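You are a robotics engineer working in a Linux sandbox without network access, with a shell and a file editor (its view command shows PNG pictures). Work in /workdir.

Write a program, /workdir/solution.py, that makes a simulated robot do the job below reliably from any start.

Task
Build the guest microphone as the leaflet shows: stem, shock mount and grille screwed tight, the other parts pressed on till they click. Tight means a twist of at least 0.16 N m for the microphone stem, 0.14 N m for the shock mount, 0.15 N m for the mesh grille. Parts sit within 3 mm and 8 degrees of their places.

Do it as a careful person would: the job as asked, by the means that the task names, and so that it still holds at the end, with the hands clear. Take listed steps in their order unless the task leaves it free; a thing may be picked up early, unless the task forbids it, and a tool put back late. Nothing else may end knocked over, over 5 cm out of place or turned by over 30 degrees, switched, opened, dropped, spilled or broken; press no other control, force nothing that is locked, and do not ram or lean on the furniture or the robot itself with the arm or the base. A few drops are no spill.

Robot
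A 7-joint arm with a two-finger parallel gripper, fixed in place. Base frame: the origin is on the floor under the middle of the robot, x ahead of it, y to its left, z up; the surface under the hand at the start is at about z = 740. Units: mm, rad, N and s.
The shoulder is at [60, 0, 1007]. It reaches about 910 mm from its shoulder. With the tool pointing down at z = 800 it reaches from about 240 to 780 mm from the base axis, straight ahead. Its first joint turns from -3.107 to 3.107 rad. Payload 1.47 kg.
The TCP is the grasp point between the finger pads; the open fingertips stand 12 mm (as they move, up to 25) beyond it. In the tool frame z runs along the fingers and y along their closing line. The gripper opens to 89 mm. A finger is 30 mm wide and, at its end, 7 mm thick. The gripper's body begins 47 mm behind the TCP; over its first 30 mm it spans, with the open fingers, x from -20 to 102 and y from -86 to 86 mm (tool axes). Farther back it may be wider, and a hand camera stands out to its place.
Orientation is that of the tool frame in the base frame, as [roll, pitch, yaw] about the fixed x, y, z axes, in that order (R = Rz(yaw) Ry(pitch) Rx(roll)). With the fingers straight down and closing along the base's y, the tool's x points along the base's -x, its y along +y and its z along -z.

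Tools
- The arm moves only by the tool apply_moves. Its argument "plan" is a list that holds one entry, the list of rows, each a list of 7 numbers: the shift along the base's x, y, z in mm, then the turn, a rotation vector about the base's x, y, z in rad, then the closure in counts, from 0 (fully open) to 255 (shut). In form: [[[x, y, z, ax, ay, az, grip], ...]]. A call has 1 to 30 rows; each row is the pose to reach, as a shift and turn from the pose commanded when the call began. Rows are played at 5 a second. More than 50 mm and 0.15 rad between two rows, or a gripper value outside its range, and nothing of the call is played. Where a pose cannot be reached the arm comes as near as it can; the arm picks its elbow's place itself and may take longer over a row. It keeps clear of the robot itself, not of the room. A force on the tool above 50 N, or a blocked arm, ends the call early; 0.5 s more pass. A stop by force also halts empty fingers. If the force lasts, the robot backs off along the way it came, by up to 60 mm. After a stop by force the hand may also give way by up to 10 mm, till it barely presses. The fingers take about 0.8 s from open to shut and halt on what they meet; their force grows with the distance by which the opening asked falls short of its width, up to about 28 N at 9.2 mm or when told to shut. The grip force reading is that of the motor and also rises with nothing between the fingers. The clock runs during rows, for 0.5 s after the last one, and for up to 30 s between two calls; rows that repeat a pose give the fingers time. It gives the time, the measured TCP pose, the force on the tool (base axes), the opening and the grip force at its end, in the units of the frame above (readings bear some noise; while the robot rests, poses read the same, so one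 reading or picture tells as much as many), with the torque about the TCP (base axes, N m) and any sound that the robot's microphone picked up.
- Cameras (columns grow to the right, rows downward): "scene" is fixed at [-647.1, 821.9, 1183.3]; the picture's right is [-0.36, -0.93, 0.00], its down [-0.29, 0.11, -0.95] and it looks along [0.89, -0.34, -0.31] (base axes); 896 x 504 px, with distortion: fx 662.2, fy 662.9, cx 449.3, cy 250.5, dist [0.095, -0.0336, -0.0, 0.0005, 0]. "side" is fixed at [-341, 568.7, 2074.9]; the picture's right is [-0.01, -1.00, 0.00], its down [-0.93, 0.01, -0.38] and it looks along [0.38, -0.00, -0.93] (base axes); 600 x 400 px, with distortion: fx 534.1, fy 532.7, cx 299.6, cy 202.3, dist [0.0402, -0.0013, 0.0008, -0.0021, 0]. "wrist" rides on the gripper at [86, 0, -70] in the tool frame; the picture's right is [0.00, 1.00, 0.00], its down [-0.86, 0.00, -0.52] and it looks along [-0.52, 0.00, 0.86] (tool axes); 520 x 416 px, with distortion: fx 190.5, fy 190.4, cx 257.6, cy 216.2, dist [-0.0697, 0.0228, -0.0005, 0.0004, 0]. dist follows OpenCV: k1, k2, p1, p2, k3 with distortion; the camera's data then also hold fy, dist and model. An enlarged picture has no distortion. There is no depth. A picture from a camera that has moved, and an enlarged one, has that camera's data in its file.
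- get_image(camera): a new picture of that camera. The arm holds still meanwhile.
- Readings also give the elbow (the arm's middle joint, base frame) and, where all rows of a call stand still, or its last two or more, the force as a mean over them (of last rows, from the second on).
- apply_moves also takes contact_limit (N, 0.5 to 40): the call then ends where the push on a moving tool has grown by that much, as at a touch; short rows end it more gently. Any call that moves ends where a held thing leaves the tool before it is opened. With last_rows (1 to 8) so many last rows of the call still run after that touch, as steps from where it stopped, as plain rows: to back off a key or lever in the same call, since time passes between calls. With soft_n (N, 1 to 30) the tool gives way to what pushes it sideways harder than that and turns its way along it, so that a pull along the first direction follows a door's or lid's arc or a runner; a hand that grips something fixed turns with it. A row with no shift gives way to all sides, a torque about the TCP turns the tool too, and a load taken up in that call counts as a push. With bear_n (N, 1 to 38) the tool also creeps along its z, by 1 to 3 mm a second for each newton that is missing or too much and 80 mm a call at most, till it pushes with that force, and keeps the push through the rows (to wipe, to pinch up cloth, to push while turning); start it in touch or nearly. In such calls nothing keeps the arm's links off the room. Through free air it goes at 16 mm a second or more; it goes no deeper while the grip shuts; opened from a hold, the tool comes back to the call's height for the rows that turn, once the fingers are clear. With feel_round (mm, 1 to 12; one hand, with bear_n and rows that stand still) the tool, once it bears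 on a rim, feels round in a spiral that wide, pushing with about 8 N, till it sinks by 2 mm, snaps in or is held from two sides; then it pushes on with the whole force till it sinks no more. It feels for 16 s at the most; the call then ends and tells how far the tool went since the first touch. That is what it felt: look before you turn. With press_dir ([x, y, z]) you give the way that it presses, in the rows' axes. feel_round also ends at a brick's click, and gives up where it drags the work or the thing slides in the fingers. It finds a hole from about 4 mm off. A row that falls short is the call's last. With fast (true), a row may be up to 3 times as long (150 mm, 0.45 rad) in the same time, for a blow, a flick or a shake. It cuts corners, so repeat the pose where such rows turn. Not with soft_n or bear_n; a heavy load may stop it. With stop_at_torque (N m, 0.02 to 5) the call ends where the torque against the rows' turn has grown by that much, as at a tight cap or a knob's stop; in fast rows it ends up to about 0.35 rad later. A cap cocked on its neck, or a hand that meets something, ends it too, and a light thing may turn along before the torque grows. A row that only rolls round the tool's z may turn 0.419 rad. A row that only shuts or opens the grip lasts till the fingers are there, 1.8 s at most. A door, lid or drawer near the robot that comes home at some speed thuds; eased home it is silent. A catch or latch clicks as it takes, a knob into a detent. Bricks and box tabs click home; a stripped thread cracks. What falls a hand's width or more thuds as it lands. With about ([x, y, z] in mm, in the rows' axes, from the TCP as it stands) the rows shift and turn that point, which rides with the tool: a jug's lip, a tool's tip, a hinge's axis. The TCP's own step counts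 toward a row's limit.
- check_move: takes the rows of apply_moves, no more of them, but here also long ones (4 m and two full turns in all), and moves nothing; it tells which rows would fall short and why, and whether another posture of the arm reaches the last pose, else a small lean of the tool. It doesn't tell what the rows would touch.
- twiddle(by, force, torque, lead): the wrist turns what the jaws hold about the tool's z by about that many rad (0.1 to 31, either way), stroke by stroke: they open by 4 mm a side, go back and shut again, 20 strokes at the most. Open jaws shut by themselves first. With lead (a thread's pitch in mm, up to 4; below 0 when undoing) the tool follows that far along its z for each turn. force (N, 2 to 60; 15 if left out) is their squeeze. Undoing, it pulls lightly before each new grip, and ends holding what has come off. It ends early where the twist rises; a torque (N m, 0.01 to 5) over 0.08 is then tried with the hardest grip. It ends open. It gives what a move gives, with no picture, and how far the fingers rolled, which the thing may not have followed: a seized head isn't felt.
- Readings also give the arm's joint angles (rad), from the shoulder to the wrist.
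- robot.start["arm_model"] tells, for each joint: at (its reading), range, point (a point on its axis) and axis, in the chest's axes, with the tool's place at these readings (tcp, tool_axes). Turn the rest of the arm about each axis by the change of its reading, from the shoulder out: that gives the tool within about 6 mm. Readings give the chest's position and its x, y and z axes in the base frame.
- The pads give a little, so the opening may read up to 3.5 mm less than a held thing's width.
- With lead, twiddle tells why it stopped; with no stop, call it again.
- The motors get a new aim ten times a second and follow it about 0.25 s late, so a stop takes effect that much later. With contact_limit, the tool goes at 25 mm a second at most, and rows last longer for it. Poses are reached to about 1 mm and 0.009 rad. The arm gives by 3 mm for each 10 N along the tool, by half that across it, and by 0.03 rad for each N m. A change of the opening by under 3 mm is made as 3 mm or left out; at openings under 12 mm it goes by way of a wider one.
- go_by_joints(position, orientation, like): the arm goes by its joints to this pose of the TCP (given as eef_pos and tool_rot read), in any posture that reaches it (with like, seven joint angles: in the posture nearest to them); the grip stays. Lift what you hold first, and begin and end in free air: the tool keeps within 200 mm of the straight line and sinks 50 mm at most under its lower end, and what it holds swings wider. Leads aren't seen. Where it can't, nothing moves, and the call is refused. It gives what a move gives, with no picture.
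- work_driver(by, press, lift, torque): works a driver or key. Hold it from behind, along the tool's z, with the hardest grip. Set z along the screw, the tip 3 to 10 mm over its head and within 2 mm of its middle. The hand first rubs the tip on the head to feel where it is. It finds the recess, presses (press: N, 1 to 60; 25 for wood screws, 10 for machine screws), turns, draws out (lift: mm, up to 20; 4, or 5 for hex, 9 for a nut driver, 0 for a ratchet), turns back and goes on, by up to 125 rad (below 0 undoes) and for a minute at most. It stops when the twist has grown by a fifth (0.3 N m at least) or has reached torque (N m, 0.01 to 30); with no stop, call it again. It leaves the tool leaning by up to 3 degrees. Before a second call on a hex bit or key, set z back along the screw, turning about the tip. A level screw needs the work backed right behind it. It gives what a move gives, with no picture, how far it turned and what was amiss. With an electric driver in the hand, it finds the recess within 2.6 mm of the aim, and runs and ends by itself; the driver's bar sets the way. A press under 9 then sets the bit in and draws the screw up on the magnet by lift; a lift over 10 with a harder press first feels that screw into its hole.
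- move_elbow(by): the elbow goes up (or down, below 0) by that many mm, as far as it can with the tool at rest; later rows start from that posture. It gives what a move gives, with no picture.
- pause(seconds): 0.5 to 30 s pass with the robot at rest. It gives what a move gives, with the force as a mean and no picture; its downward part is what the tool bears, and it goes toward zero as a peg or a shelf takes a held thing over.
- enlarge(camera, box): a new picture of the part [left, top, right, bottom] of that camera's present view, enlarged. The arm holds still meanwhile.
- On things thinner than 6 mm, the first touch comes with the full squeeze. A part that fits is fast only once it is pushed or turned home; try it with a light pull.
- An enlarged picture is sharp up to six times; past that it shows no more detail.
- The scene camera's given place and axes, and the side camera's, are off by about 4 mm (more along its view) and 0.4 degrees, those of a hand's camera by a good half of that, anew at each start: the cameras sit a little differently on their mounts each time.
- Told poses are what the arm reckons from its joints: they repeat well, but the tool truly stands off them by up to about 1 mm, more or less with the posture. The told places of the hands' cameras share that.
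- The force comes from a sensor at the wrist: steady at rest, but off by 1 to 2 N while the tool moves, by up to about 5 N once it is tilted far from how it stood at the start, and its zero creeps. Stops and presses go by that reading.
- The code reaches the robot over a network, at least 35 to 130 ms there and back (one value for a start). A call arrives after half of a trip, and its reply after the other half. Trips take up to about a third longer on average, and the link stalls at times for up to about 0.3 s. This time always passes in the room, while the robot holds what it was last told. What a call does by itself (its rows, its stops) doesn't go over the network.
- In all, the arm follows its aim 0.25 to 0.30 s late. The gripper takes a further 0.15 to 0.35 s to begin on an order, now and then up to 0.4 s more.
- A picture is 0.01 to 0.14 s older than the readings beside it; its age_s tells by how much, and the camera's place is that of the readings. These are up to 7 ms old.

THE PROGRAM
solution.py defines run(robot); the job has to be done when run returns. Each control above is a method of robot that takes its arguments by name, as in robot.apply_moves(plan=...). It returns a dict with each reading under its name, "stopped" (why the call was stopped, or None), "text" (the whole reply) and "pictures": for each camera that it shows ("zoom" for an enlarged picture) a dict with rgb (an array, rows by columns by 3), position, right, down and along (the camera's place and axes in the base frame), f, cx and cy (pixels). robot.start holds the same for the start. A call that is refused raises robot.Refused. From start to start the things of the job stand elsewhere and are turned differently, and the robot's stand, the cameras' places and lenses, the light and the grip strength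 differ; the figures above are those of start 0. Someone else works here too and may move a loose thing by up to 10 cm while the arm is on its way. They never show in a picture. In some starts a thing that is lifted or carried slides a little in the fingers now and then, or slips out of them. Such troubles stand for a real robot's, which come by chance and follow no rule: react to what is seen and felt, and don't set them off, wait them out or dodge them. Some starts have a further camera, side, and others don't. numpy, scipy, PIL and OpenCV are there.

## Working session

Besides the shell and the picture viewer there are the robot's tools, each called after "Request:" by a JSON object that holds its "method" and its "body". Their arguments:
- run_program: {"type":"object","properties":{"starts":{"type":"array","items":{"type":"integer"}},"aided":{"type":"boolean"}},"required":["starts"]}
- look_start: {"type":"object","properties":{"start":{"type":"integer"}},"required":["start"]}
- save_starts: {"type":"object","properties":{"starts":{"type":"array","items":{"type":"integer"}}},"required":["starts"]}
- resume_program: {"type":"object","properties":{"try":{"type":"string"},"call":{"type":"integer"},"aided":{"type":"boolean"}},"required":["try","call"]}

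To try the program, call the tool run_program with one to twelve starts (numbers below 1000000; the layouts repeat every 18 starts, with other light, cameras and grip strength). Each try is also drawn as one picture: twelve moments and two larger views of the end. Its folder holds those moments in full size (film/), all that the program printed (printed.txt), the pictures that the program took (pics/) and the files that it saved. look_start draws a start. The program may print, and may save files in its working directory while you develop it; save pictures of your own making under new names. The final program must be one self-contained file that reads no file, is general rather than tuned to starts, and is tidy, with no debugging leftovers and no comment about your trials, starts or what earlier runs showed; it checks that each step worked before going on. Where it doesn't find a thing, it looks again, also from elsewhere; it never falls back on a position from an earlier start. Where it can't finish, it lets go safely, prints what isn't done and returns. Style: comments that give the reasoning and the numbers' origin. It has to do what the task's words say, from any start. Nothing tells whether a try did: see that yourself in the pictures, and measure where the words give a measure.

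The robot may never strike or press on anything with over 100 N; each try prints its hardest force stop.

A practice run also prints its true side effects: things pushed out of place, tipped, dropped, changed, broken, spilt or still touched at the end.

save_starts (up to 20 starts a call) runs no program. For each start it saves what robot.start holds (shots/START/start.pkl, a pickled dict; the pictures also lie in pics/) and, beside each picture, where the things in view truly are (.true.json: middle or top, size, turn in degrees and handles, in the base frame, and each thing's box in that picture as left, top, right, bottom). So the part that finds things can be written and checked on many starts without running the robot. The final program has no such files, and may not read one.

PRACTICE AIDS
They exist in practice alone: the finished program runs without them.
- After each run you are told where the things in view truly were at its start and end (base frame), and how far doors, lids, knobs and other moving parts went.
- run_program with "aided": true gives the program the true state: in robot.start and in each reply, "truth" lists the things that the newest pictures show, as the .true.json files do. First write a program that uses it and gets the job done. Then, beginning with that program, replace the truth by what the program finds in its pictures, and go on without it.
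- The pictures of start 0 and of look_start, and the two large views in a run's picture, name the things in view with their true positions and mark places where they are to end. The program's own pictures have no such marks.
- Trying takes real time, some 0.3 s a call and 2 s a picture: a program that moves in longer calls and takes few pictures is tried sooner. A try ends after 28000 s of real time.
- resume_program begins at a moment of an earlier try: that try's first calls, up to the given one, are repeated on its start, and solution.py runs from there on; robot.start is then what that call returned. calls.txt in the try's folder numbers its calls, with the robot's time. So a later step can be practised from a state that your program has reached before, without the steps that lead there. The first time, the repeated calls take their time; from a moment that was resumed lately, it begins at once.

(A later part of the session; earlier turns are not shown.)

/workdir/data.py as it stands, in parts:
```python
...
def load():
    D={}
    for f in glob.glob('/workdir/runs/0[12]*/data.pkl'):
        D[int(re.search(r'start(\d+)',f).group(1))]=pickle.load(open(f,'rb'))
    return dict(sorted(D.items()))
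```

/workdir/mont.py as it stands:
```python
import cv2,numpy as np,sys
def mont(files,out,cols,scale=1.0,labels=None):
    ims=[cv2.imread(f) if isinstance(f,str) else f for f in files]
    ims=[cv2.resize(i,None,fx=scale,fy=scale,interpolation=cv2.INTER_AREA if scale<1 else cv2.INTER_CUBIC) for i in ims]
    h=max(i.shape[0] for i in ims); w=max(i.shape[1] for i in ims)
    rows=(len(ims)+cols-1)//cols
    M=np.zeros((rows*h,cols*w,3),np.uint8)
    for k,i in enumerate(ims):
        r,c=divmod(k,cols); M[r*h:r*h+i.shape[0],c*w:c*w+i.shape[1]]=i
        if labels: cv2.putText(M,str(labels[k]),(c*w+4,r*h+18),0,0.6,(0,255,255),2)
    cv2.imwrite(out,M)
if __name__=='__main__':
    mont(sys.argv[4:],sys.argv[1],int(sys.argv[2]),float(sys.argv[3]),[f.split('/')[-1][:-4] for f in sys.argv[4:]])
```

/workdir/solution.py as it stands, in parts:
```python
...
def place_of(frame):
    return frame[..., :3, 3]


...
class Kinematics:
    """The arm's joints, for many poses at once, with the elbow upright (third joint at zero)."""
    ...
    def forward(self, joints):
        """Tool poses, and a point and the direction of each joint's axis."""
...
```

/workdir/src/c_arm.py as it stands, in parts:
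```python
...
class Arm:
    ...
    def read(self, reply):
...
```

Request:
{"method": "run_program", "body": {"starts": [306,307,308,309,310,311,312]}}

```text
start 306: the program ran to its end; ended at 667 s after 425 calls; force stops 0; side effects: none; picture: runs/070_start306/film.png
truly, at the start (base frame, mm): microphone stem middle [41.0, 680.0, 759.0], turned -1.0 degrees; shock mount middle [-55.0, 522.0, 765.0], turned -155.0 degrees; microphone body middle [64.0, 468.0, 767.0], turned 21.0 degrees; microphone capsule middle [233.0, 404.0, 757.0], turned -137.0 degrees; mesh grille middle [377.0, 409.0, 769.0], turned -71.0 degrees; foam cover middle [268.0, 308.0, 775.0], turned 138.0 degrees; pop screen middle [4.0, 739.0, 857.0], turned -45.0 degrees
truly, at the end (base frame, mm): microphone stem middle [185.0, 543.0, 799.0], turned -1.0 degrees; shock mount middle [185.0, 543.0, 846.0], turned 154.0 degrees; microphone body middle [185.0, 543.0, 890.0], turned -5.0 degrees; microphone capsule middle [185.0, 543.0, 940.0], turned -133.0 degrees; mesh grille middle [185.0, 543.0, 945.0], turned -39.0 degrees; foam cover middle [185.0, 543.0, 954.0], turned 163.0 degrees; pop screen middle [133.0, 598.0, 876.0], turned -46.0 degrees; microphone foot middle [166.0, 563.0, 763.0], turned -46.0 degrees; green work board middle [138.0, 534.0, 751.0], turned -45.0 degrees; guest microphone leaflet middle [358.0, 812.0, 873.0], turned -50.0 degrees
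The microphone is built.

start 307: the program ran to its end; ended at 2110 s after 1297 calls; force stops 0; side effects: gmic body on the floor; picture: runs/070_start307/film.png
truly, at the start (base frame, mm): microphone stem middle [95.0, 605.0, 759.0], turned -97.0 degrees; shock mount middle [216.0, 805.0, 762.0], turned -169.0 degrees; microphone body middle [225.0, 340.0, 767.0], turned -137.0 degrees; microphone capsule middle [293.0, 631.0, 757.0], turned -70.0 degrees; mesh grille middle [487.0, 320.0, 768.0], turned -61.0 degrees; foam cover middle [469.0, 476.0, 773.0], turned 163.0 degrees; pop screen middle [110.0, 704.0, 857.0], turned -45.0 degrees
truly, at the end (base frame, mm): microphone stem middle [292.0, 506.0, 799.0], turned -26.0 degrees; shock mount middle [292.0, 506.0, 846.0], turned -119.0 degrees; microphone body middle [-69.0, 275.0, 21.0], turned -120.0 degrees; microphone capsule middle [293.0, 631.0, 757.0], turned -70.0 degrees; mesh grille middle [487.0, 320.0, 768.0], turned -60.0 degrees; foam cover middle [469.0, 475.0, 773.0], turned 163.0 degrees; pop screen middle [110.0, 703.0, 857.0], turned -45.0 degrees; purple t-shirt middle [724.0, 354.0, 784.0], its own corners (two of the hem, then the upper outer ends) [[652.0, 415.0, 743.0], [744.0, 360.0, 742.0], [576.0, 320.0, 752.0], [718.0, 445.0, 741.0]], the middle of its top edge [780.0, 254.0, 745.0], 12% lying open; guest microphone leaflet middle [535.0, 676.0, 873.0], turned -55.0 degrees; microphone foot middle [272.0, 526.0, 763.0], turned -45.0 degrees; green work board middle [244.0, 498.0, 751.0], turned -45.0 degrees
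microphone body: it slipped out of the fingers
microphone body: it is nowhere in sight
microphone body: it is nowhere in sight
microphone body: it is nowhere in sight
microphone body: it is nowhere in sight
microphone body: it is nowhere in sight
microphone body: it is nowhere in sight
microphone body: it is nowhere in sight
microphone body: it is nowhere in sight
microphone body: it is nowhere in sight
microphone body: it is nowhere in sight
microphone body: it is nowhere in sight
Stopped: the microphone body could not be put on.
Not done: microphone body, microphone capsule, mesh grille, foam cover, pop screen.

start 308: the program ran to its end; ended at 818 s after 522 calls; force stops 0; side effects: none; picture: runs/070_start308/film.png
truly, at the start (base frame, mm): microphone stem middle [90.0, 581.0, 759.0], turned -156.0 degrees; shock mount middle [138.0, 675.0, 768.0], turned -45.0 degrees; microphone body middle [166.0, 445.0, 767.0], turned 3.0 degrees; microphone capsule middle [281.0, 634.0, 757.0], turned 155.0 degrees; mesh grille middle [473.0, 350.0, 763.0], turned 81.0 degrees; foam cover middle [310.0, 257.0, 775.0], turned -60.0 degrees; pop screen middle [74.0, 739.0, 857.0], turned -45.0 degrees
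truly, at the end (base frame, mm): microphone stem middle [256.0, 543.0, 799.0], turned 0.0 degrees; shock mount middle [256.0, 543.0, 846.0], turned -40.0 degrees; microphone body middle [256.0, 543.0, 890.0], turned -66.0 degrees; microphone capsule middle [256.0, 543.0, 940.0], turned 161.0 degrees; mesh grille middle [256.0, 543.0, 945.0], turned 126.0 degrees; foam cover middle [256.0, 543.0, 954.0], turned -47.0 degrees; pop screen middle [203.0, 597.0, 876.0], turned -46.0 degrees; microphone foot middle [237.0, 563.0, 763.0], turned -45.0 degrees; green work board middle [208.0, 534.0, 751.0], turned -45.0 degrees; guest microphone leaflet middle [458.0, 763.0, 873.0], turned -38.0 degrees
pop screen: it touched something on the way down
pop screen: it did not go on
The microphone is built.

start 309: the program ran to its end; ended at 745 s after 435 calls; force stops 0; side effects: none; picture: runs/070_start309/film.png
truly, at the start (base frame, mm): microphone stem middle [396.0, 270.0, 759.0], turned 80.0 degrees; shock mount middle [576.0, 239.0, 762.0], turned 143.0 degrees; microphone body middle [305.0, -65.0, 767.0], turned 132.0 degrees; microphone capsule middle [406.0, 21.0, 757.0], turned -45.0 degrees; mesh grille middle [539.0, -133.0, 769.0], turned -156.0 degrees; foam cover middle [374.0, -149.0, 775.0], turned 165.0 degrees; pop screen middle [475.0, 370.0, 857.0], turned -90.0 degrees; microphone foot middle [465.0, 130.0, 763.0], turned -90.0 degrees; green work board middle [425.0, 130.0, 751.0], turned -90.0 degrees; guest microphone leaflet middle [748.0, 149.0, 873.0], turned -85.0 degrees
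truly, at the end (base frame, mm): microphone stem middle [464.0, 101.0, 799.0], turned -50.0 degrees; shock mount middle [464.0, 101.0, 846.0], turned 141.0 degrees; microphone body middle [464.0, 101.0, 890.0], turned -137.0 degrees; microphone capsule middle [464.0, 101.0, 940.0], turned -38.0 degrees; mesh grille middle [464.0, 101.0, 945.0], turned -121.0 degrees; foam cover middle [464.0, 101.0, 954.0], turned -168.0 degrees; pop screen middle [466.0, 177.0, 876.0], turned -92.0 degrees; microphone foot middle [465.0, 129.0, 763.0], turned -91.0 degrees; green work board middle [425.0, 130.0, 751.0], turned -90.0 degrees; guest microphone leaflet middle [748.0, 149.0, 873.0], turned -85.0 degrees
microphone body: it did not go on
The microphone is built.

start 310: the program ran to its end; ended at 871 s after 532 calls; force stops 0; side effects: none; picture: runs/070_start310/film.png
truly, at the start (base frame, mm): microphone stem middle [394.0, 494.0, 759.0], turned 27.0 degrees; shock mount middle [320.0, 505.0, 768.0], turned -105.0 degrees; microphone body middle [526.0, 117.0, 767.0], turned 13.0 degrees; microphone capsule middle [564.0, 336.0, 754.0], turned 123.0 degrees; mesh grille middle [331.0, 70.0, 769.0], turned 84.0 degrees; foam cover middle [291.0, -9.0, 773.0], turned -53.0 degrees; pop screen middle [475.0, 520.0, 857.0], turned -90.0 degrees; green work board middle [425.0, 280.0, 751.0], turned -90.0 degrees
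truly, at the end (base frame, mm): microphone stem middle [464.0, 252.0, 799.0], turned 125.0 degrees; shock mount middle [464.0, 252.0, 846.0], turned -101.0 degrees; microphone body middle [464.0, 252.0, 890.0], turned 118.0 degrees; microphone capsule middle [464.0, 252.0, 940.0], turned 106.0 degrees; mesh grille middle [464.0, 252.0, 945.0], turned 113.0 degrees; foam cover middle [464.0, 252.0, 954.0], turned -26.0 degrees; pop screen middle [464.0, 328.0, 876.0], turned -90.0 degrees; microphone foot middle [464.0, 280.0, 763.0], turned -90.0 degrees; green work board middle [425.0, 280.0, 751.0], turned -90.0 degrees; guest microphone leaflet middle [760.0, 305.0, 873.0], turned -77.0 degrees
shock mount: it slipped out of the fingers
foam cover: it is not to be seen on its place
The microphone is built.

start 311: the program ran to its end; ended at 729 s after 440 calls; force stops 0; side effects: none; picture: runs/070_start311/film.png
truly, at the start (base frame, mm): microphone stem middle [186.0, 542.0, 759.0], turned 117.0 degrees; shock mount middle [262.0, 687.0, 762.0], turned -179.0 degrees; microphone body middle [414.0, 340.0, 767.0], turned 112.0 degrees; microphone capsule middle [308.0, 359.0, 757.0], turned 145.0 degrees; mesh grille middle [528.0, 429.0, 763.0], turned -42.0 degrees; foam cover middle [346.0, 192.0, 773.0], turned 68.0 degrees; pop screen middle [145.0, 668.0, 857.0], turned -45.0 degrees
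truly, at the end (base frame, mm): microphone stem middle [327.0, 469.0, 799.0], turned -143.0 degrees; shock mount middle [327.0, 469.0, 846.0], turned 174.0 degrees; microphone body middle [327.0, 469.0, 890.0], turned -29.0 degrees; microphone capsule middle [327.0, 469.0, 940.0], turned 136.0 degrees; mesh grille middle [327.0, 469.0, 945.0], turned -14.0 degrees; foam cover middle [327.0, 469.0, 954.0], turned 88.0 degrees; pop screen middle [275.0, 523.0, 876.0], turned -45.0 degrees; microphone foot middle [308.0, 489.0, 763.0], turned -46.0 degrees; green work board middle [279.0, 463.0, 751.0], turned -45.0 degrees; guest microphone leaflet middle [507.0, 683.0, 873.0], turned -49.0 degrees
The microphone is built.

start 312: the program ran to its end; ended at 752 s after 426 calls; force stops 0; side effects: none; picture: runs/070_start312/film.png
truly, at the start (base frame, mm): microphone stem middle [29.0, 629.0, 759.0], turned 0.0 degrees; shock mount middle [-70.0, 603.0, 768.0], turned 49.0 degrees; microphone body middle [79.0, 493.0, 767.0], turned 46.0 degrees; microphone capsule middle [173.0, 413.0, 757.0], turned 169.0 degrees; mesh grille middle [432.0, 387.0, 769.0], turned -43.0 degrees; foam cover middle [329.0, 250.0, 775.0], turned 24.0 degrees; pop screen middle [39.0, 704.0, 857.0], turned -45.0 degrees; microphone foot middle [202.0, 527.0, 763.0], turned -45.0 degrees; green work board middle [173.0, 499.0, 751.0], turned -45.0 degrees
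truly, at the end (base frame, mm): microphone stem middle [222.0, 506.0, 799.0], turned 7.0 degrees; shock mount middle [222.0, 506.0, 846.0], turned 12.0 degrees; microphone body middle [222.0, 506.0, 890.0], turned -13.0 degrees; microphone capsule middle [222.0, 506.0, 940.0], turned 161.0 degrees; mesh grille middle [222.0, 506.0, 945.0], turned -23.0 degrees; foam cover middle [222.0, 506.0, 954.0], turned 57.0 degrees; pop screen middle [169.0, 560.0, 876.0], turned -46.0 degrees; microphone foot middle [203.0, 526.0, 763.0], turned -46.0 degrees; green work board middle [173.0, 498.0, 751.0], turned -45.0 degrees; guest microphone leaflet middle [416.0, 730.0, 873.0], turned -55.0 degrees
The microphone is built.
```

```bash
cd /workdir && ls runs/070_start307 runs/070_start307/film; ls runs/070_start307/pics | wc -l; head -5 runs/070_start307/calls.txt | cut -c1-250; grep -n -i "left the tool\|thud" runs/070_start307/calls.txt | cut -c1-300 | head
```

```text
runs/070_start307:
calls.txt
film
film.png
pics
printed.txt
solution.py

runs/070_start307/film:
00_0s.png
01_60s.png
02_145s.png
03_209s.png
04_294s.png
05_425s.png
06_728s.png
07_1025s.png
08_1266s.png
09_1485s.png
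10_1847s.png
11_2110s.png
996
1 0.3 s check_move
2 5.5 s apply_moves
3 5.6 s enlarge
4 5.7 s enlarge
5 5.9 s check_move
```

View /workdir/runs/070_start307/film.png

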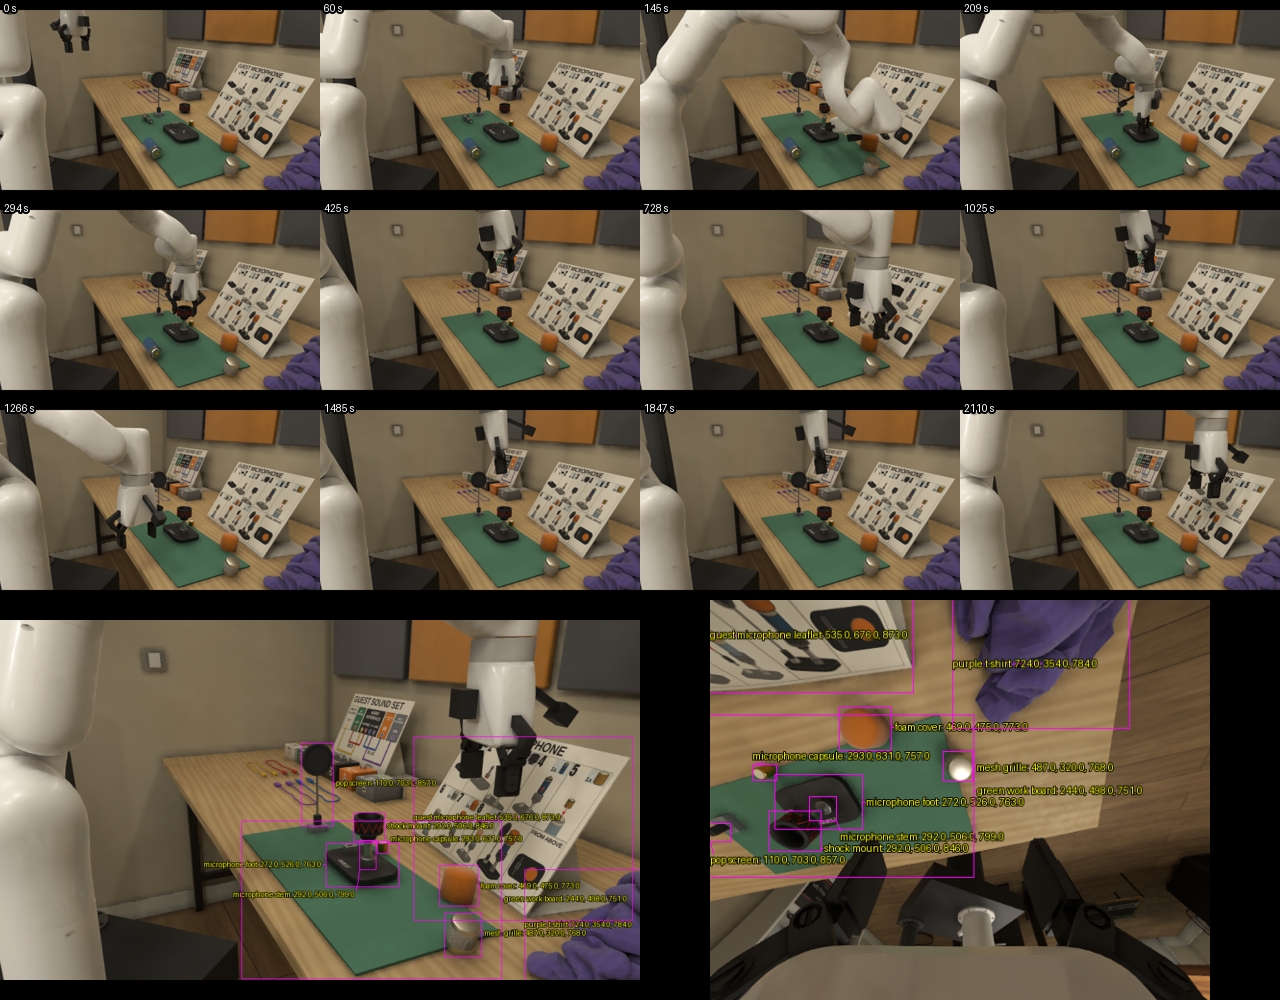

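```bash
cd /workdir && awk '$2>355 && $2<430' runs/070_start307/calls.txt | tr '\n' ';' | cut -c1-2500; echo; ls runs/070_start307/pics | sed -n 1,400p | grep png | tr '\n' ' ' | cut -c1-1500; grep -h -B3 -A1 "left the tool" runs/*/log.txt | grep "left the tool" | sed -E 's/ q=\[[^]]*\]//; s/ +/ /g' | cut -c1-170 | tail -40
```

```text
208 355.2 s check_move;209 359.0 s apply_moves;210 359.1 s enlarge;211 362.2 s apply_moves;212 362.3 s check_move;213 363.5 s move_elbow;214 367.9 s apply_moves;215 367.9 s enlarge;216 369.2 s apply_moves;217 372.0 s apply_moves;218 373.2 s apply_moves;219 374.4 s apply_moves;220 375.8 s apply_moves;221 377.8 s apply_moves;222 378.2 s check_move;223 379.7 s apply_moves;224 381.1 s apply_moves;225 383.5 s apply_moves;226 383.8 s check_move;227 386.4 s apply_moves;228 386.5 s enlarge;229 386.8 s check_move;230 388.8 s apply_moves;231 388.9 s enlarge;232 389.2 s check_move;233 392.2 s apply_moves;234 392.2 s enlarge;235 392.9 s check_move;236 394.1 s move_elbow;237 398.3 s apply_moves;238 398.4 s enlarge;239 398.5 s enlarge;240 398.6 s check_move;241 400.4 s apply_moves;242 400.5 s enlarge;243 400.6 s enlarge;244 400.8 s check_move;245 402.8 s apply_moves;246 402.8 s enlarge;247 402.9 s enlarge;248 403.1 s check_move;249 405.1 s apply_moves;250 405.2 s enlarge;251 405.3 s enlarge;252 425.2 s check_move;253 427.6 s apply_moves;254 427.7 s enlarge;255 428.0 s check_move;

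000_scene.png 000_side.png 000_wrist.png 004_zoom.png 005_zoom.png 008_zoom.png 009_zoom.png 012_zoom.png 013_zoom.png 017_zoom.png 018_zoom.png 023_zoom.png 028_zoom.png 034_zoom.png 039_zoom.png 043_zoom.png 049_zoom.png 053_zoom.png 058_zoom.png 071_zoom.png 072_zoom.png 073_zoom.png 075_zoom.png 076_zoom.png 087_zoom.png 1003_zoom.png 1007_zoom.png 1010_zoom.png 1013_zoom.png 1016_zoom.png 1017_zoom.png 1020_zoom.png 1021_zoom.png 1024_zoom.png 1025_zoom.png 1028_zoom.png 1029_zoom.png 1032_zoom.png 1033_zoom.png 1036_zoom.png 1037_zoom.png 1040_zoom.png 1041_zoom.png 1044_zoom.png 1045_zoom.png 1050_zoom.png 1051_zoom.png 1054_zoom.png 1055_zoom.png 1058_zoom.png 1059_zoom.png 1062_zoom.png 1063_zoom.png 1068_zoom.png 1069_zoom.png 1072_zoom.png 1073_zoom.png 1076_zoom.png 1077_zoom.png 1080_zoom.png 1081_zoom.png 1084_zoom.png 1087_zoom.png 1091_zoom.png 1094_zoom.png 1097_zoom.png 1100_zoom.png 1104_zoom.png 1105_zoom.png 1108_zoom.png 1109_zoom.png 1112_zoom.png 1113_zoom.png 1116_zoom.png 1117_zoom.png 1120_zoom.png 1123_zoom.png 1127_zoom.png 1130_zoom.png 1131_zoom.png 1134_zoom.png 1135_zoom.png 1138_zoom.png 1139_zoom.png 1142_zoom.png 1143_zoom.png 1149_zoom.png 1150_zoom.png 1153_zoom.png 1154_zoom.png 1157_zoom.png 1158_zoom.png 1161_zoom.png 1162_zoom.png 1166_zoom.png 1167_zoom.png 1170_zoom.png 1171_zoom.png 1174_zoom.png 1175_zoom.png 1178_zoom.png 1179_zoom.png 1183_zoom.png 1186_zoom.png 1189_zoom.png 1192_zoom.png 1195_zoom.png 1198_zoom.png 1201_zoom.p
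 #372 t=599.6 n=3 [ 0.2 -0.14 -32.88 0. -0. -0. 111.74] -> [292.5, 505.1, 1032.0] w=50.4 F=[-0.4, 0.1, -0.1] Mz=0.02 stopped in row 3: the held thing left the tool; the c
 #115 t=205.4 n=30 [161.33 0.93 36.28 1.47 1.19 1.28 255. ] -> [79.1, 504.4, 875.5] w=0.0 F=[0.5, -0.4, 0.6] Mz=-0.05 stopped in row 5: the held thing left the tool; the 
 #53 t=102.9 n=23 [ 125.68 -236.22 30.13 0.05 0.1 -2.01 255. ] -> [336.4, 284.4, 847.0] w=0.0 F=[0.3, -0.2, 0.0] Mz=0.02 stopped in row 5: the held thing left the tool; t
 #385 t=589.8 n=17 [ 0.51 -0.57 -16.89 0. -0.01 0. 111.74] {'contact_limit': 2.5} -> [291.4, 435.6, 1017.0] w=50.3 F=[-0.3, -0.4, 2.8] Mz=0.0 stopped in row 9: the held t
 #383 t=593.6 n=18 [ 0.17 -0.49 -17.85 0. -0.01 -0. 111.74] {'contact_limit': 2.5} -> [288.9, 503.5, 1016.6] w=50.4 F=[0.0, -0.9, 2.8] Mz=0.0 stopped in row 9: the held t
 #409 t=625.2 n=4 [ -1.23 -1.57 5.66 0. 0. 0. 111.74] {'contact_limit': 6} -> [278.6, 491.3, 1007.6] w=60.0 F=[0.4, -0.5, -0.1] Mz=0.03 stopped in row 1: the held thing l
 #364 t=588.7 n=4 [ 0. 0. 6. 0. 0. 0. 111.74] {'contact_limit': 6} -> [473.2, 478.8, 796.8] w=49.6 F=[1.3, -0.9, 0.5] Mz=-0.05 stopped in row 2: the held thing left the t
 #365 t=589.6 n=4 [ 0. 0. 6. 0. 0. 0. 111.74] {'contact_limit': 6} -> [473.5, 478.9, 798.8] w=53.6 F=[1.3, -0.9, 0.4] Mz=-0.05 stopped in row 2: the held thing left the t
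 #211 t=347.7 n=24 [ 67.24 98.03 156.32 -0.03 -1.65 0.94 255. ] -> [180.9, 438.4, 933.0] w=27.5 F=[0.3, -0.2, 0.7] Mz=0.0 stopped in row 5: the held thing left the tool; 
 #403 t=638.3 n=16 [ -0.64 0.29 -15.81 -0. 0. 0. 111.74] {'contact_limit': 2.5} -> [258.6, 543.2, 1017.8] w=49.6 F=[0.0, 0.1, 2.3] Mz=0.0 stopped in row 6: the held thing
 #451 t=710.7 n=4 [ 0. 0. 6. 0. 0. 0. 111.74] {'contact_limit': 6} -> [289.9, -11.2, 800.4] w=52.0 F=[0.1, -0.1, 1.3] Mz=-0.01 stopped in row 4: the held thing left the t
 #51 t=101.3 n=25 [ 86.99 21.03 54.83 1.25 -0.32 1.92 255. ] -> [112.6, 498.8, 875.0] w=0.0 F=[0.1, -0.1, 0.4] Mz=-0.03 stopped in row 4: the held thing left the tool; th
 #284 t=468.7 n=2 [ 0.4 -0.3 34. 0. 0. 0. 255. ] {'contact_limit': 8} -> [229.7, 229.1, 834.2] w=31.7 F=[0.7, -0.2, 0.1] Mz=0.02 stopped in row 2: the held thing left the
 #381 t=607.9 n=1 [ 0. 0. 0. 0. 0. 0. 111.74] -> [470.8, 380.0, 797.0] w=59.5 F=[0.0, -0.1, 0.1] Mz=0.0 stopped in row 1: the held thing left the tool; the commanded pose
 #382 t=609.4 n=4 [ 0. 0. 6. 0. 0. 0. 111.74] {'contact_limit': 6} -> [470.7, 379.8, 803.2] w=50.8 F=[0.0, -0.1, 1.0] Mz=-0.01 stopped in row 4: the held thing left the t
 #358 t=591.6 n=13 [-83.06 232.35 227.24 0.01 0. 0.41 111.74] -> [213.3, 503.3, 1044.2] w=50.0 F=[-0.4, 0.0, 0.6] Mz=-0.02 stopped in row 11: the held thing left the tool
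 #468 t=737.7 n=18 [ 0.1 -0.55 -17.56 0.01 0. 0.01 111.74] {'contact_limit': 2.5} -> [327.4, 471.0, 1017.7] w=50.4 F=[1.0, 0.5, 1.5] Mz=-0.02 stopped in row 7: the held t
 #367 t=581.8 n=17 [ 0.3 -0.36 -16.17 -0.01 -0.01 -0. 111.74] {'contact_limit': 2.5} -> [188.0, 540.2, 1017.7] w=50.0 F=[0.1, -0.1, 2.8] Mz=0.0 stopped in row 7: the held
 #332 t=531.3 n=1 [ 0. 0. 0. 0. 0. 0. 111.74] -> [373.9, -149.1, 796.3] w=49.9 F=[-0.3, 0.5, 1.1] Mz=-0.01 stopped in row 1: the held thing left the tool; the commanded p
 #333 t=532.2 n=4 [ 0. 0. 6. 0. 0. 0. 111.74] {'contact_limit': 6} -> [373.7, -149.1, 800.3] w=51.2 F=[-0.6, 0.7, 0.3] Mz=0.0 stopped in row 4: the held thing left the to
 #428 t=648.3 n=17 [ -0.07 -0.39 -16.66 -0. 0. -0. 111.74] {'contact_limit': 2.5} -> [330.6, 470.7, 1016.8] w=49.9 F=[-0.4, -0.6, 2.0] Mz=0.01 stopped in row 6: the held 
 #319 t=496.4 n=2 [ 0.2 -0.4 34.1 0. 0. 0. 255. ] {'contact_limit': 8} -> [529.0, -113.9, 825.3] w=30.4 F=[-0.4, -0.5, -1.3] Mz=-0.01 stopped in row 2: the held thing lef
 #350 t=588.2 n=2 [ -0.3 -0.8 34.6 0. 0. 0. 111.74] {'contact_limit': 8} -> [332.9, -51.0, 836.7] w=50.0 F=[0.3, -0.6, 0.6] Mz=0.02 stopped in row 2: the held thing left 
 #215 t=351.0 n=29 [-78.09 101.6 147.83 1.66 0.55 1.58 255. ] -> [382.6, 339.1, 964.8] w=0.0 F=[0.0, -0.2, 0.5] Mz=0.0 thud stopped in row 6: the held thing left the tool
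 #475 t=764.9 n=17 [ 0.45 -0.17 -16.94 0. 0.01 -0. 111.74] {'contact_limit': 2.5} -> [290.4, 507.5, 1017.8] w=50.8 F=[-0.2, 1.0, 2.7] Mz=-0.01 stopped in row 8: the held 
 #380 t=627.1 n=4 [ 0. 0. 6. 0. 0. 0. 111.74] {'contact_limit': 6} -> [328.9, 251.8, 803.3] w=50.9 F=[0.0, -0.3, 1.4] Mz=-0.02 stopped in row 4: the held thing left the t
 #365 t=569.7 n=17 [ -0.3 -0.62 -16.8 0. -0. 0. 111.74] {'contact_limit': 2.5} -> [258.3, 470.9, 1016.4] w=50.7 F=[0.1, 0.1, 2.6] Mz=-0.01 stopped in row 8: the held thin
 #574 t=926.0 n=1 [ 0. 0. 0. 0. 0. 0. 111.74] -> [277.7, 466.1, 1009.8] w=50.8 F=[-0.2, -2.5, 2.5] Mz=0.02 stopped in row 1: the held thing left the tool; the commanded p
 #588 t=939.6 n=18 [ -0.68 -0.13 -17.14 -0. -0. -0. 111.74] {'contact_limit': 2.5} -> [260.7, 471.9, 1018.7] w=50.0 F=[-0.2, 0.1, 1.3] Mz=0.01 stopped in row 5: the held 
 #347 t=548.1 n=1 [ 0. 0. 0. 0. 0. 0. 111.74] -> [400.6, -173.1, 797.3] w=50.5 F=[0.1, -0.5, 1.7] Mz=0.0 stopped in row 1: the held thing left the tool; the commanded pos
 #377 t=580.0 n=17 [ 0.23 0.32 -16.81 -0. 0. 0. 111.74] {'contact_limit': 2.5} -> [292.2, 507.1, 1019.1] w=50.4 F=[0.6, -0.2, 2.3] Mz=0.01 stopped in row 6: the held thin
 #423 t=695.9 n=4 [ 0. 0. 6. 0. 0. 0. 111.74] {'contact_limit': 6} -> [278.0, 230.2, 803.4] w=58.0 F=[-0.5, 0.2, -0.1] Mz=0.0 stopped in row 4: the held thing left the to
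 #218 t=364.2 n=30 [-72.79 84.76 155.94 1.78 0.3 1.53 255. ] -> [375.9, 352.1, 970.0] w=0.0 F=[0.7, 0.9, 0.5] Mz=0.0 thud stopped in row 9: the held thing left the tool; 
 #398 t=651.8 n=1 [ 0. 0. 0. 0. 0. 0. 111.74] -> [468.8, 380.0, 796.6] w=50.7 F=[0.0, 0.7, 0.0] Mz=0.01 stopped in row 1: the held thing left the tool; the commanded pose
 #361 t=552.8 n=18 [ 0.7 -0.36 -17.24 0. 0. 0. 111.74] {'contact_limit': 2.5} -> [326.8, 470.2, 1019.7] w=50.3 F=[0.4, -0.7, 1.2] Mz=0.01 stopped in row 4: the held thing
 #54 t=117.6 n=25 [128.03 -91.61 48.57 1.55 0.24 1.7 255. ] -> [36.3, 680.4, 879.0] w=0.0 F=[0.1, 0.4, -0.1] Mz=0.01 stopped in row 4: the held thing left the tool; the c
 #274 t=492.5 n=2 [ 0.3 -0.3 35.1 0. 0. 0. 255. ] {'contact_limit': 8} -> [180.0, 437.9, 817.3] w=0.0 F=[0.0, -0.7, 0.0] Mz=-0.03 stopped in row 2: the held thing left th
 #51 t=116.4 n=2 [ -0.2 0. 34.6 -0. 0. -0. 255. ] {'contact_limit': 8} -> [401.0, 267.3, 803.7] w=0.0 F=[-0.2, -0.5, 0.2] Mz=0.04 stopped in row 2: the held thing left th
 #168 t=314.6 n=17 [ 144.11 -262.8 92.54 -0. 0. -0.6 255. ] -> [318.6, 505.5, 929.8] w=4.4 F=[0.1, 0.1, 0.3] Mz=0.0 stopped in row 4: the held thing left the tool; the co
 #398 t=616.8 n=17 [ -0.14 0.13 -16.87 0. -0. -0. 111.74] {'contact_limit': 2.5} -> [328.0, 468.3, 1017.6] w=50.5 F=[0.5, 0.2, 1.1] Mz=0.0 stopped in row 8: the held thin
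```

```bash
cd /workdir && cat > t51.py <<'E'
import glob,re
for f in sorted(glob.glob('runs/0[4-9]*/log.txt')):
    L=open(f).read().split('\n')
    for i,l in enumerate(L):
        if 'left the tool' in l and ' 255.' in l:
            m=re.search(r'#(\d+) t=([\d.]+) n=(\d+).*-> (\[[^]]*\]) w=([\d.]+).*row (\d+)',l)
            pre=[x for x in L[:i] if x.strip().startswith('check True')][-1]
            post=[x for x in L[i:i+80] if 'inspect' in x or 'TRUTH' in x][:2]
            print(f[5:-8],m.groups(),'|',re.sub(r' +',' ',pre)[22:75],'|',[re.sub(r' +',' ',p)[:95] for p in post][-1:])
E
python t51.py | cut -c1-290
```

```text
040_start67 ('115', '205.4', '30', '[79.1, 504.4, 875.5]', '0.0', '5') | 07 microphone stem c=[ 78.2 508.4 757.9] tilt=98.0 er | [' inspect True 1.03 microphone stem c=[ 77.8 499.9 758.4] tilt=97.3 err=[ 0.8 -2.1 -0.6] true ti']
040_start68 ('53', '102.9', '23', '[336.4, 284.4, 847.0]', '0.0', '5') | 5 microphone stem c=[318.3 284.6 759. ] tilt=95.3 err | ['inspect microphone stem cpu=41']
041_start74 ('211', '347.7', '24', '[180.9, 438.4, 933.0]', '27.5', '5') | 03 microphone body c=[168.4 447.7 767.4] tilt=90.1 er | [' inspect True 1.30 microphone body c=[188.5 450.9 768. ] tilt=90.2 err=[ 1.5 -0.1 1. ] true til']
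055_start80 ('51', '101.3', '25', '[112.6, 498.8, 875.0]', '0.0', '4') | 3 microphone stem c=[115.6 494.7 759.2] tilt=94.8 err | [' inspect True 1.13 microphone stem c=[111.5 513.9 759.9] tilt=95.7 err=[ 0.5 -0.1 0.9] true til']
055_start85 ('284', '468.7', '2', '[229.7, 229.1, 834.2]', '31.7', '2') | 78 mesh grille c=[232.8 233.3 766.8] tilt=10.5 err=[- | [' inspect False 0.00 mesh grille c=[232.8 232.7 766. ] tilt=10.5 err=[ 33.8 -10.3 4. ] true tilt']
064_start119 ('319', '496.4', '2', '[529.0, -113.9, 825.3]', '30.4', '2') | 13 mesh grille c=[ 529.1 -112.8 770.2] tilt=0.8 err=[ | [' inspect True 1.17 mesh grille c=[ 533.1 -112.4 770.1] tilt=0.3 err=[1.1 1.6 1.1] true tilt=0']
064_start123 ('215', '351.0', '29', '[382.6, 339.1, 964.8]', '0.0', '6') | 07 microphone body c=[372.8 331.1 767.3] tilt=90.7 er | [' inspect True 0.84 microphone body c=[369.4 341. 767.7] tilt=92.2 err=[-13.6 -18. 0.7] true til']
067_start141 ('218', '364.2', '30', '[375.9, 352.1, 970.0]', '0.0', '9') | 09 microphone body c=[372.2 330.4 767.4] tilt=90.1 er | [' inspect True 1.28 microphone body c=[360.5 288.3 767.8] tilt=89.9 err=[0.5 0.3 0.8] true tilt=']
067_start144 ('54', '117.6', '25', '[36.3, 680.4, 879.0]', '0.0', '4') | 6 microphone stem c=[ 40.3 680.1 759.5] tilt=96.1 err | [' inspect True 1.04 microphone stem c=[ 36.3 674.5 759. ] tilt=96.8 err=[-0.7 0.5 -0. ] true til']
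069_start146 ('274', '492.5', '2', '[180.0, 437.9, 817.3]', '0.0', '2') | 68 microphone body c=[167.5 447.6 767.7] tilt=90.5 er | [' inspect True 1.31 microphone body c=[170. 448. 768.5] tilt=90.1 err=[ 1. -1. 1.5] true tilt=90']
069_start147 ('51', '116.4', '2', '[401.0, 267.3, 803.7]', '0.0', '2') | 5 microphone stem c=[397.6 269.9 758.7] tilt=96.1 err | [' inspect True 1.09 microphone stem c=[397.3 268.3 759.6] tilt=95.4 err=[0.3 0.3 0.6] true tilt=']
069_start148 ('168', '314.6', '17', '[318.6, 505.5, 929.8]', '4.4', '4') | 60 shock mount c=[318.7 505.7 768.4] tilt=0.3 err=[-1 | [' inspect True 1.43 shock mount c=[319.3 508.9 768.3] tilt=0.2 err=[-0.7 0.9 0.3] true tilt=0']
```

```bash
cd /workdir && python mont.py v/m.jpg 3 0.5 runs/070_start307/pics/216_zoom.png runs/070_start307/pics/229_zoom.png runs/070_start307/pics/232_zoom.png runs/070_start307/pics/235_zoom.png runs/070_start307/pics/239_zoom.png runs/070_start307/pics/240_zoom.png && echo ok; cat harness.py | head -80
```

```text
# development wrapper: logs calls, fits and truth
import time as _t, traceback as _tb, os as _os, pickle as _pk
_log=open('log.txt','w',buffering=1); _truth={}; _B=[None]; _n=[0]; _last=[None]; _views=[]
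np.set_printoptions(precision=2,suppress=True,linewidth=200)
def L(*a): print(*a,file=_log)
class _Proxy:
    def __init__(s,r):
        s._r=r; s.start=r.start; s.Refused=r.Refused; s._note(r.start)
    def _note(s,r):
        for t in r.get('truth') or []:
            o=_truth.get(t['name']); _truth[t['name']]=t
            if o and np.linalg.norm(np.subtract(o['centre'],t['centre']))>8 and not(_B[0] and _B[0].arm.held and _B[0].arm.held.name==t['name']): L(f"  TRUTH {t['name']} {o['centre']} -> {t['centre']} tilt {t['tilt']} at #{_n[0]}")
    def __getattr__(s,name):
        f=getattr(s._r,name)
        def g(**k):
            _n[0]+=1
            try: r=f(**k)
            except Exception as e: L(f'  #{_n[0]} {name} REFUSED {e}'); raise
            s._note(r)
            if name in('apply_moves','move_elbow'):
                rows=k.get('plan',[[[0]]])[0]; o={a:b for a,b in k.items() if a not in('plan','press_dir')}
                L(f"  #{_n[0]} t={r['time_s']} n={len(rows)} {np.array(rows[-1])} {o or ''} -> {r['eef_pos']} w={r['gripper_width']} F={r['force']} Mz={r['moment'][2]} q={np.array(r['joint angles'])} {r.get('heard') or ''} {(r['stopped'] or '')[:90]}")
            elif name=='check_move':
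                if 'every row' not in r['text']: L(f'  #{_n[0]} check {r["text"][:200]}')
            elif name=='enlarge': _last[0]=r['pictures']['zoom']['rgb']
            return r
        return g
def _err(t):
    tr=_truth.get(t.name)
    if t is None: return 'none'
    if t.pose is None: return f'{t.name} None'
    s=f'{t.name} c={t.centre.round(1)} tilt={np.degrees(tilt_of(t.pose)):.1f}'
    if tr: s+=f" err={(t.centre-tr['centre']).round(1)} true tilt={tr['tilt']}"
    if t.name in('microphone foot','pop screen'): s+=f" yaw={np.degrees(heading_of(t.pose)):.1f}/{tr and tr['yaw']}"
    return s
def _draw(view,things,tag):
    im=(255*(view.rgb[:,:,::-1]/255)**0.75).astype(np.uint8).copy()
    im[~np.isfinite(view.logs[...,0])]//=2
    for t in things:
        if t.pose is None: continue
        c=visible_edges(t,view,[o for o in _B[0].room.known() if o.name!=t.name])
        for u in view.pixels(carry(t.pose,t.shape.edges[c])):
            if np.abs(u).max()<5000: cv2.circle(im,tuple((u*8).round().astype(int)),6,(0,0,255),-1,cv2.LINE_AA,3)
    _os.makedirs('o',exist_ok=True); cv2.imwrite(f'o/{view.n:04d}_{tag}.jpg',im)
def _wrap(cls,name,after=None,before=True):
    f=getattr(cls,name)
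    def g(self,*a,**k):
        if before: L(f"{name} {a[0].name if a and hasattr(a[0],'name') else ''} cpu={_t.process_time():.0f}")
        try: r=f(self,*a,**k)
        except Setback as e:
            if before: L(f'SETBACK in {name}: {e}')
            raise
        if after: after(self,r,*a,**k)
        return r
    setattr(cls,name,g)
_sup=[0]; _sups=[]; _fe=fit_edges
def fit_edges(*a,**k):
    r=_fe(*a,**k); _sup[0]=r[0]; _sups.append(r[0]); return r
_merit=[0,0]
def _a(s,r,*a): r.rgb=_last[0]; r.n=_n[0]; _views.append(r); del _views[:-12]
_wrap(Eyes,'take',_a,False)
def _a(s,r,*a): _merit[1]=_merit[0]; _merit[0]=r[0]
_wrap(Search,'best',_a,False)
def _a(s,r,t,*a):
    t=copy(t); t.pose=r
    if t.name=='microphone foot': t.shape=FOOT_SHAPE
    L(f'  spot {_merit[0]:.2f} {_merit[1]:.2f}',_err(t))
_wrap(Eyes,'spot',_a,False)
def _a(s,r):
    for t in s.room.known(): L('  =',_err(t))
    L('  correction',step_between(np.eye(4),s.correction)*[1,1,1,1e3,1e3,1e3])
    for v in _views[-12:]: _draw(v,s.room.known(),'survey')
    cv2.imwrite(f'o/{_n[0]:04d}_clutter.jpg',(s.room.clutter.clip(0,60)*4).astype(np.uint8))
_wrap(Eyes,'survey',_a)
def _a(s,r,*a): L('  calibrate supports',np.array(_sups[-10:]))
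_wrap(Eyes,'calibrate',_a)
def _a(s,r,t):
    L(f'  inspect {r} {_merit[0]:.2f}',_err(t))
    for v in _views[-3:]: _draw(v,[t],'inspect')
_wrap(Eyes,'inspect',_a)[ WARN:0@0.011] global loadsave.cpp:275 findDecoder imread_('runs/070_start307/pics/216_zoom.png'): can't open/read file: check file path/integrity
[ WARN:0@0.011] global loadsave.cpp:275 findDecoder imread_('runs/070_start307/pics/229_zoom.png'): can't open/read file: check file path/integrity
[ WARN:0@0.011] global loadsave.cpp:275 findDecoder imread_('runs/070_start307/pics/232_zoom.png'): can't open/read file: check file path/integrity
[ WARN:0@0.011] global loadsave.cpp:275 findDecoder imread_('runs/070_start307/pics/235_zoom.png'): can't open/read file: check file path/integrity
[ WARN:0@0.021] global loadsave.cpp:275 findDecoder imread_('runs/070_start307/pics/240_zoom.png'): can't open/read file: check file path/integrity
Traceback (most recent call last):
  File "/workdir/mont.py", line 13, in <module>
    mont(sys.argv[4:],sys.argv[1],int(sys.argv[2]),float(sys.argv[3]),[f.split('/')[-1][:-4] for f in sys.argv[4:]])
    ~~~~^^^^^^^^^^^^^^^^^^^^^^^^^^^^^^^^^^^^^^^^^^^^^^^^^^^^^^^^^^^^^^^^^^^^^^^^^^^^^^^^^^^^^^^^^^^^^^^^^^^^^^^^^^^^
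  File "/workdir/mont.py", line 4, in mont
    ims=[cv2.resize(i,None,fx=scale,fy=scale,interpolation=cv2.INTER_AREA if scale<1 else cv2.INTER_CUBIC) for i in ims]
         ~~~~~~~~~~^^^^^^^^^^^^^^^^^^^^^^^^^^^^^^^^^^^^^^^^^^^^^^^^^^^^^^^^^^^^^^^^^^^^^^^^^^^^^^^^^^^^^^^
cv2.error: OpenCV(4.12.0) /io/opencv/modules/imgproc/src/resize.cpp:4208: error: (-215:Assertion failed) !ssize.empty() in function 'resize'
```

```bash
cd /workdir && cat > t52.py <<'E'
import glob,re,pickle,sys,numpy as np
exec(open('solution.py').read())
start=pickle.load(open(sorted(glob.glob('shots/*/start.pkl'))[0],'rb'))
K=Kinematics(start)
num=lambda s:np.array([float(x) for x in re.findall(r'-?\d+\.?\d*',s)])
rows=[]
for f in sorted(glob.glob(sys.argv[1]+'/log.txt')):
    L=open(f).read().split('\n')
    foot=[l for l in L if l.startswith('  = microphone foot')][0]
    c=num(re.search(r'c=(\[[^]]*\])',foot).group(1)); yaw=np.radians(float(re.search(r'yaw=(-?[\d.]+)',foot).group(1)))
    ey=np.array([-np.sin(yaw),np.cos(yaw)]); ey*=np.sign(ey@c[:2])
    q=None; name=None
    for l in L:
        if l.startswith(('insert','park')): name=l.split(' cpu')[0]
        m=re.search(r' n=(\d+) .* q=(\[[^]]*\])',l)
        if not m: continue
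        q2=num(m.group(2))
        if name and int(m.group(1))>=8:
            P=place_of(K.forward(np.linspace(q,q2,30))[0]); y=(P[:,:2]-c[:2])@ey+40
            rows.append((f[5:-8],name,y[0],y.min(),y.max())); name=None
        q=q2
A=np.array([r[2:] for r in rows])
print(len(A),'start<-70',(A[:,0]<-70).mean(),'start<-100',(A[:,0]<-100).mean(),'min<-100',(A[:,1]<-100).mean(),'min<-130',(A[:,1]<-130).mean(),'bulge>20',(A[:,1]<np.minimum(A[:,0],0)-20).mean())
for r in sorted(rows,key=lambda r:r[3])[:25]: print(r[0],r[1],np.round(r[2:]))
E
python t52.py 'runs/06[0-9]*'
```

```text
463 start<-70 0.26997840172786175 start<-100 0.1468682505399568 min<-100 0.15550755939524838 min<-130 0.04967602591792657 bulge>20 0.04967602591792657
063_start117 insert microphone capsule [-164. -164.   55.]
061_start99 insert microphone capsule [-163. -163.   54.]
066_start135 insert microphone capsule [-161. -161.   54.]
064_start121 insert mesh grille [-150. -150.   32.]
062_start108 insert shock mount [-149. -149.   47.]
066_start139 insert mesh grille [-149. -149.   32.]
069_start149 insert foam cover [-149. -149.   40.]
061_start103 insert mesh grille [-148. -148.   38.]
060_start97 insert microphone body [-147. -147.   34.]
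060_start95 insert foam cover [-146. -146.   49.]
066_start133 insert microphone body [-146. -146.   38.]
063_start113 insert foam cover [-146. -146.   38.]
065_start126 insert shock mount [-146. -146.   50.]
065_start131 insert foam cover [-145. -145.   39.]
067_start144 insert shock mount [-145. -145.   48.]
064_start125 insert foam cover [-143. -143.   55.]
063_start115 insert microphone body [-143. -143.   36.]
069_start151 insert microphone body [-142. -142.   35.]
065_start130 insert foam cover [-142. -142.   40.]
069_start148 insert foam cover [-136. -136.   47.]
063_start112 insert foam cover [-135. -135.   50.]
060_start94 insert foam cover [-134. -134.   50.]
065_start127 insert microphone body [-130. -130.   26.]
062_start109 insert microphone body [-129. -129.   27.]
067_start145 insert microphone body [-128. -129.   26.]
```

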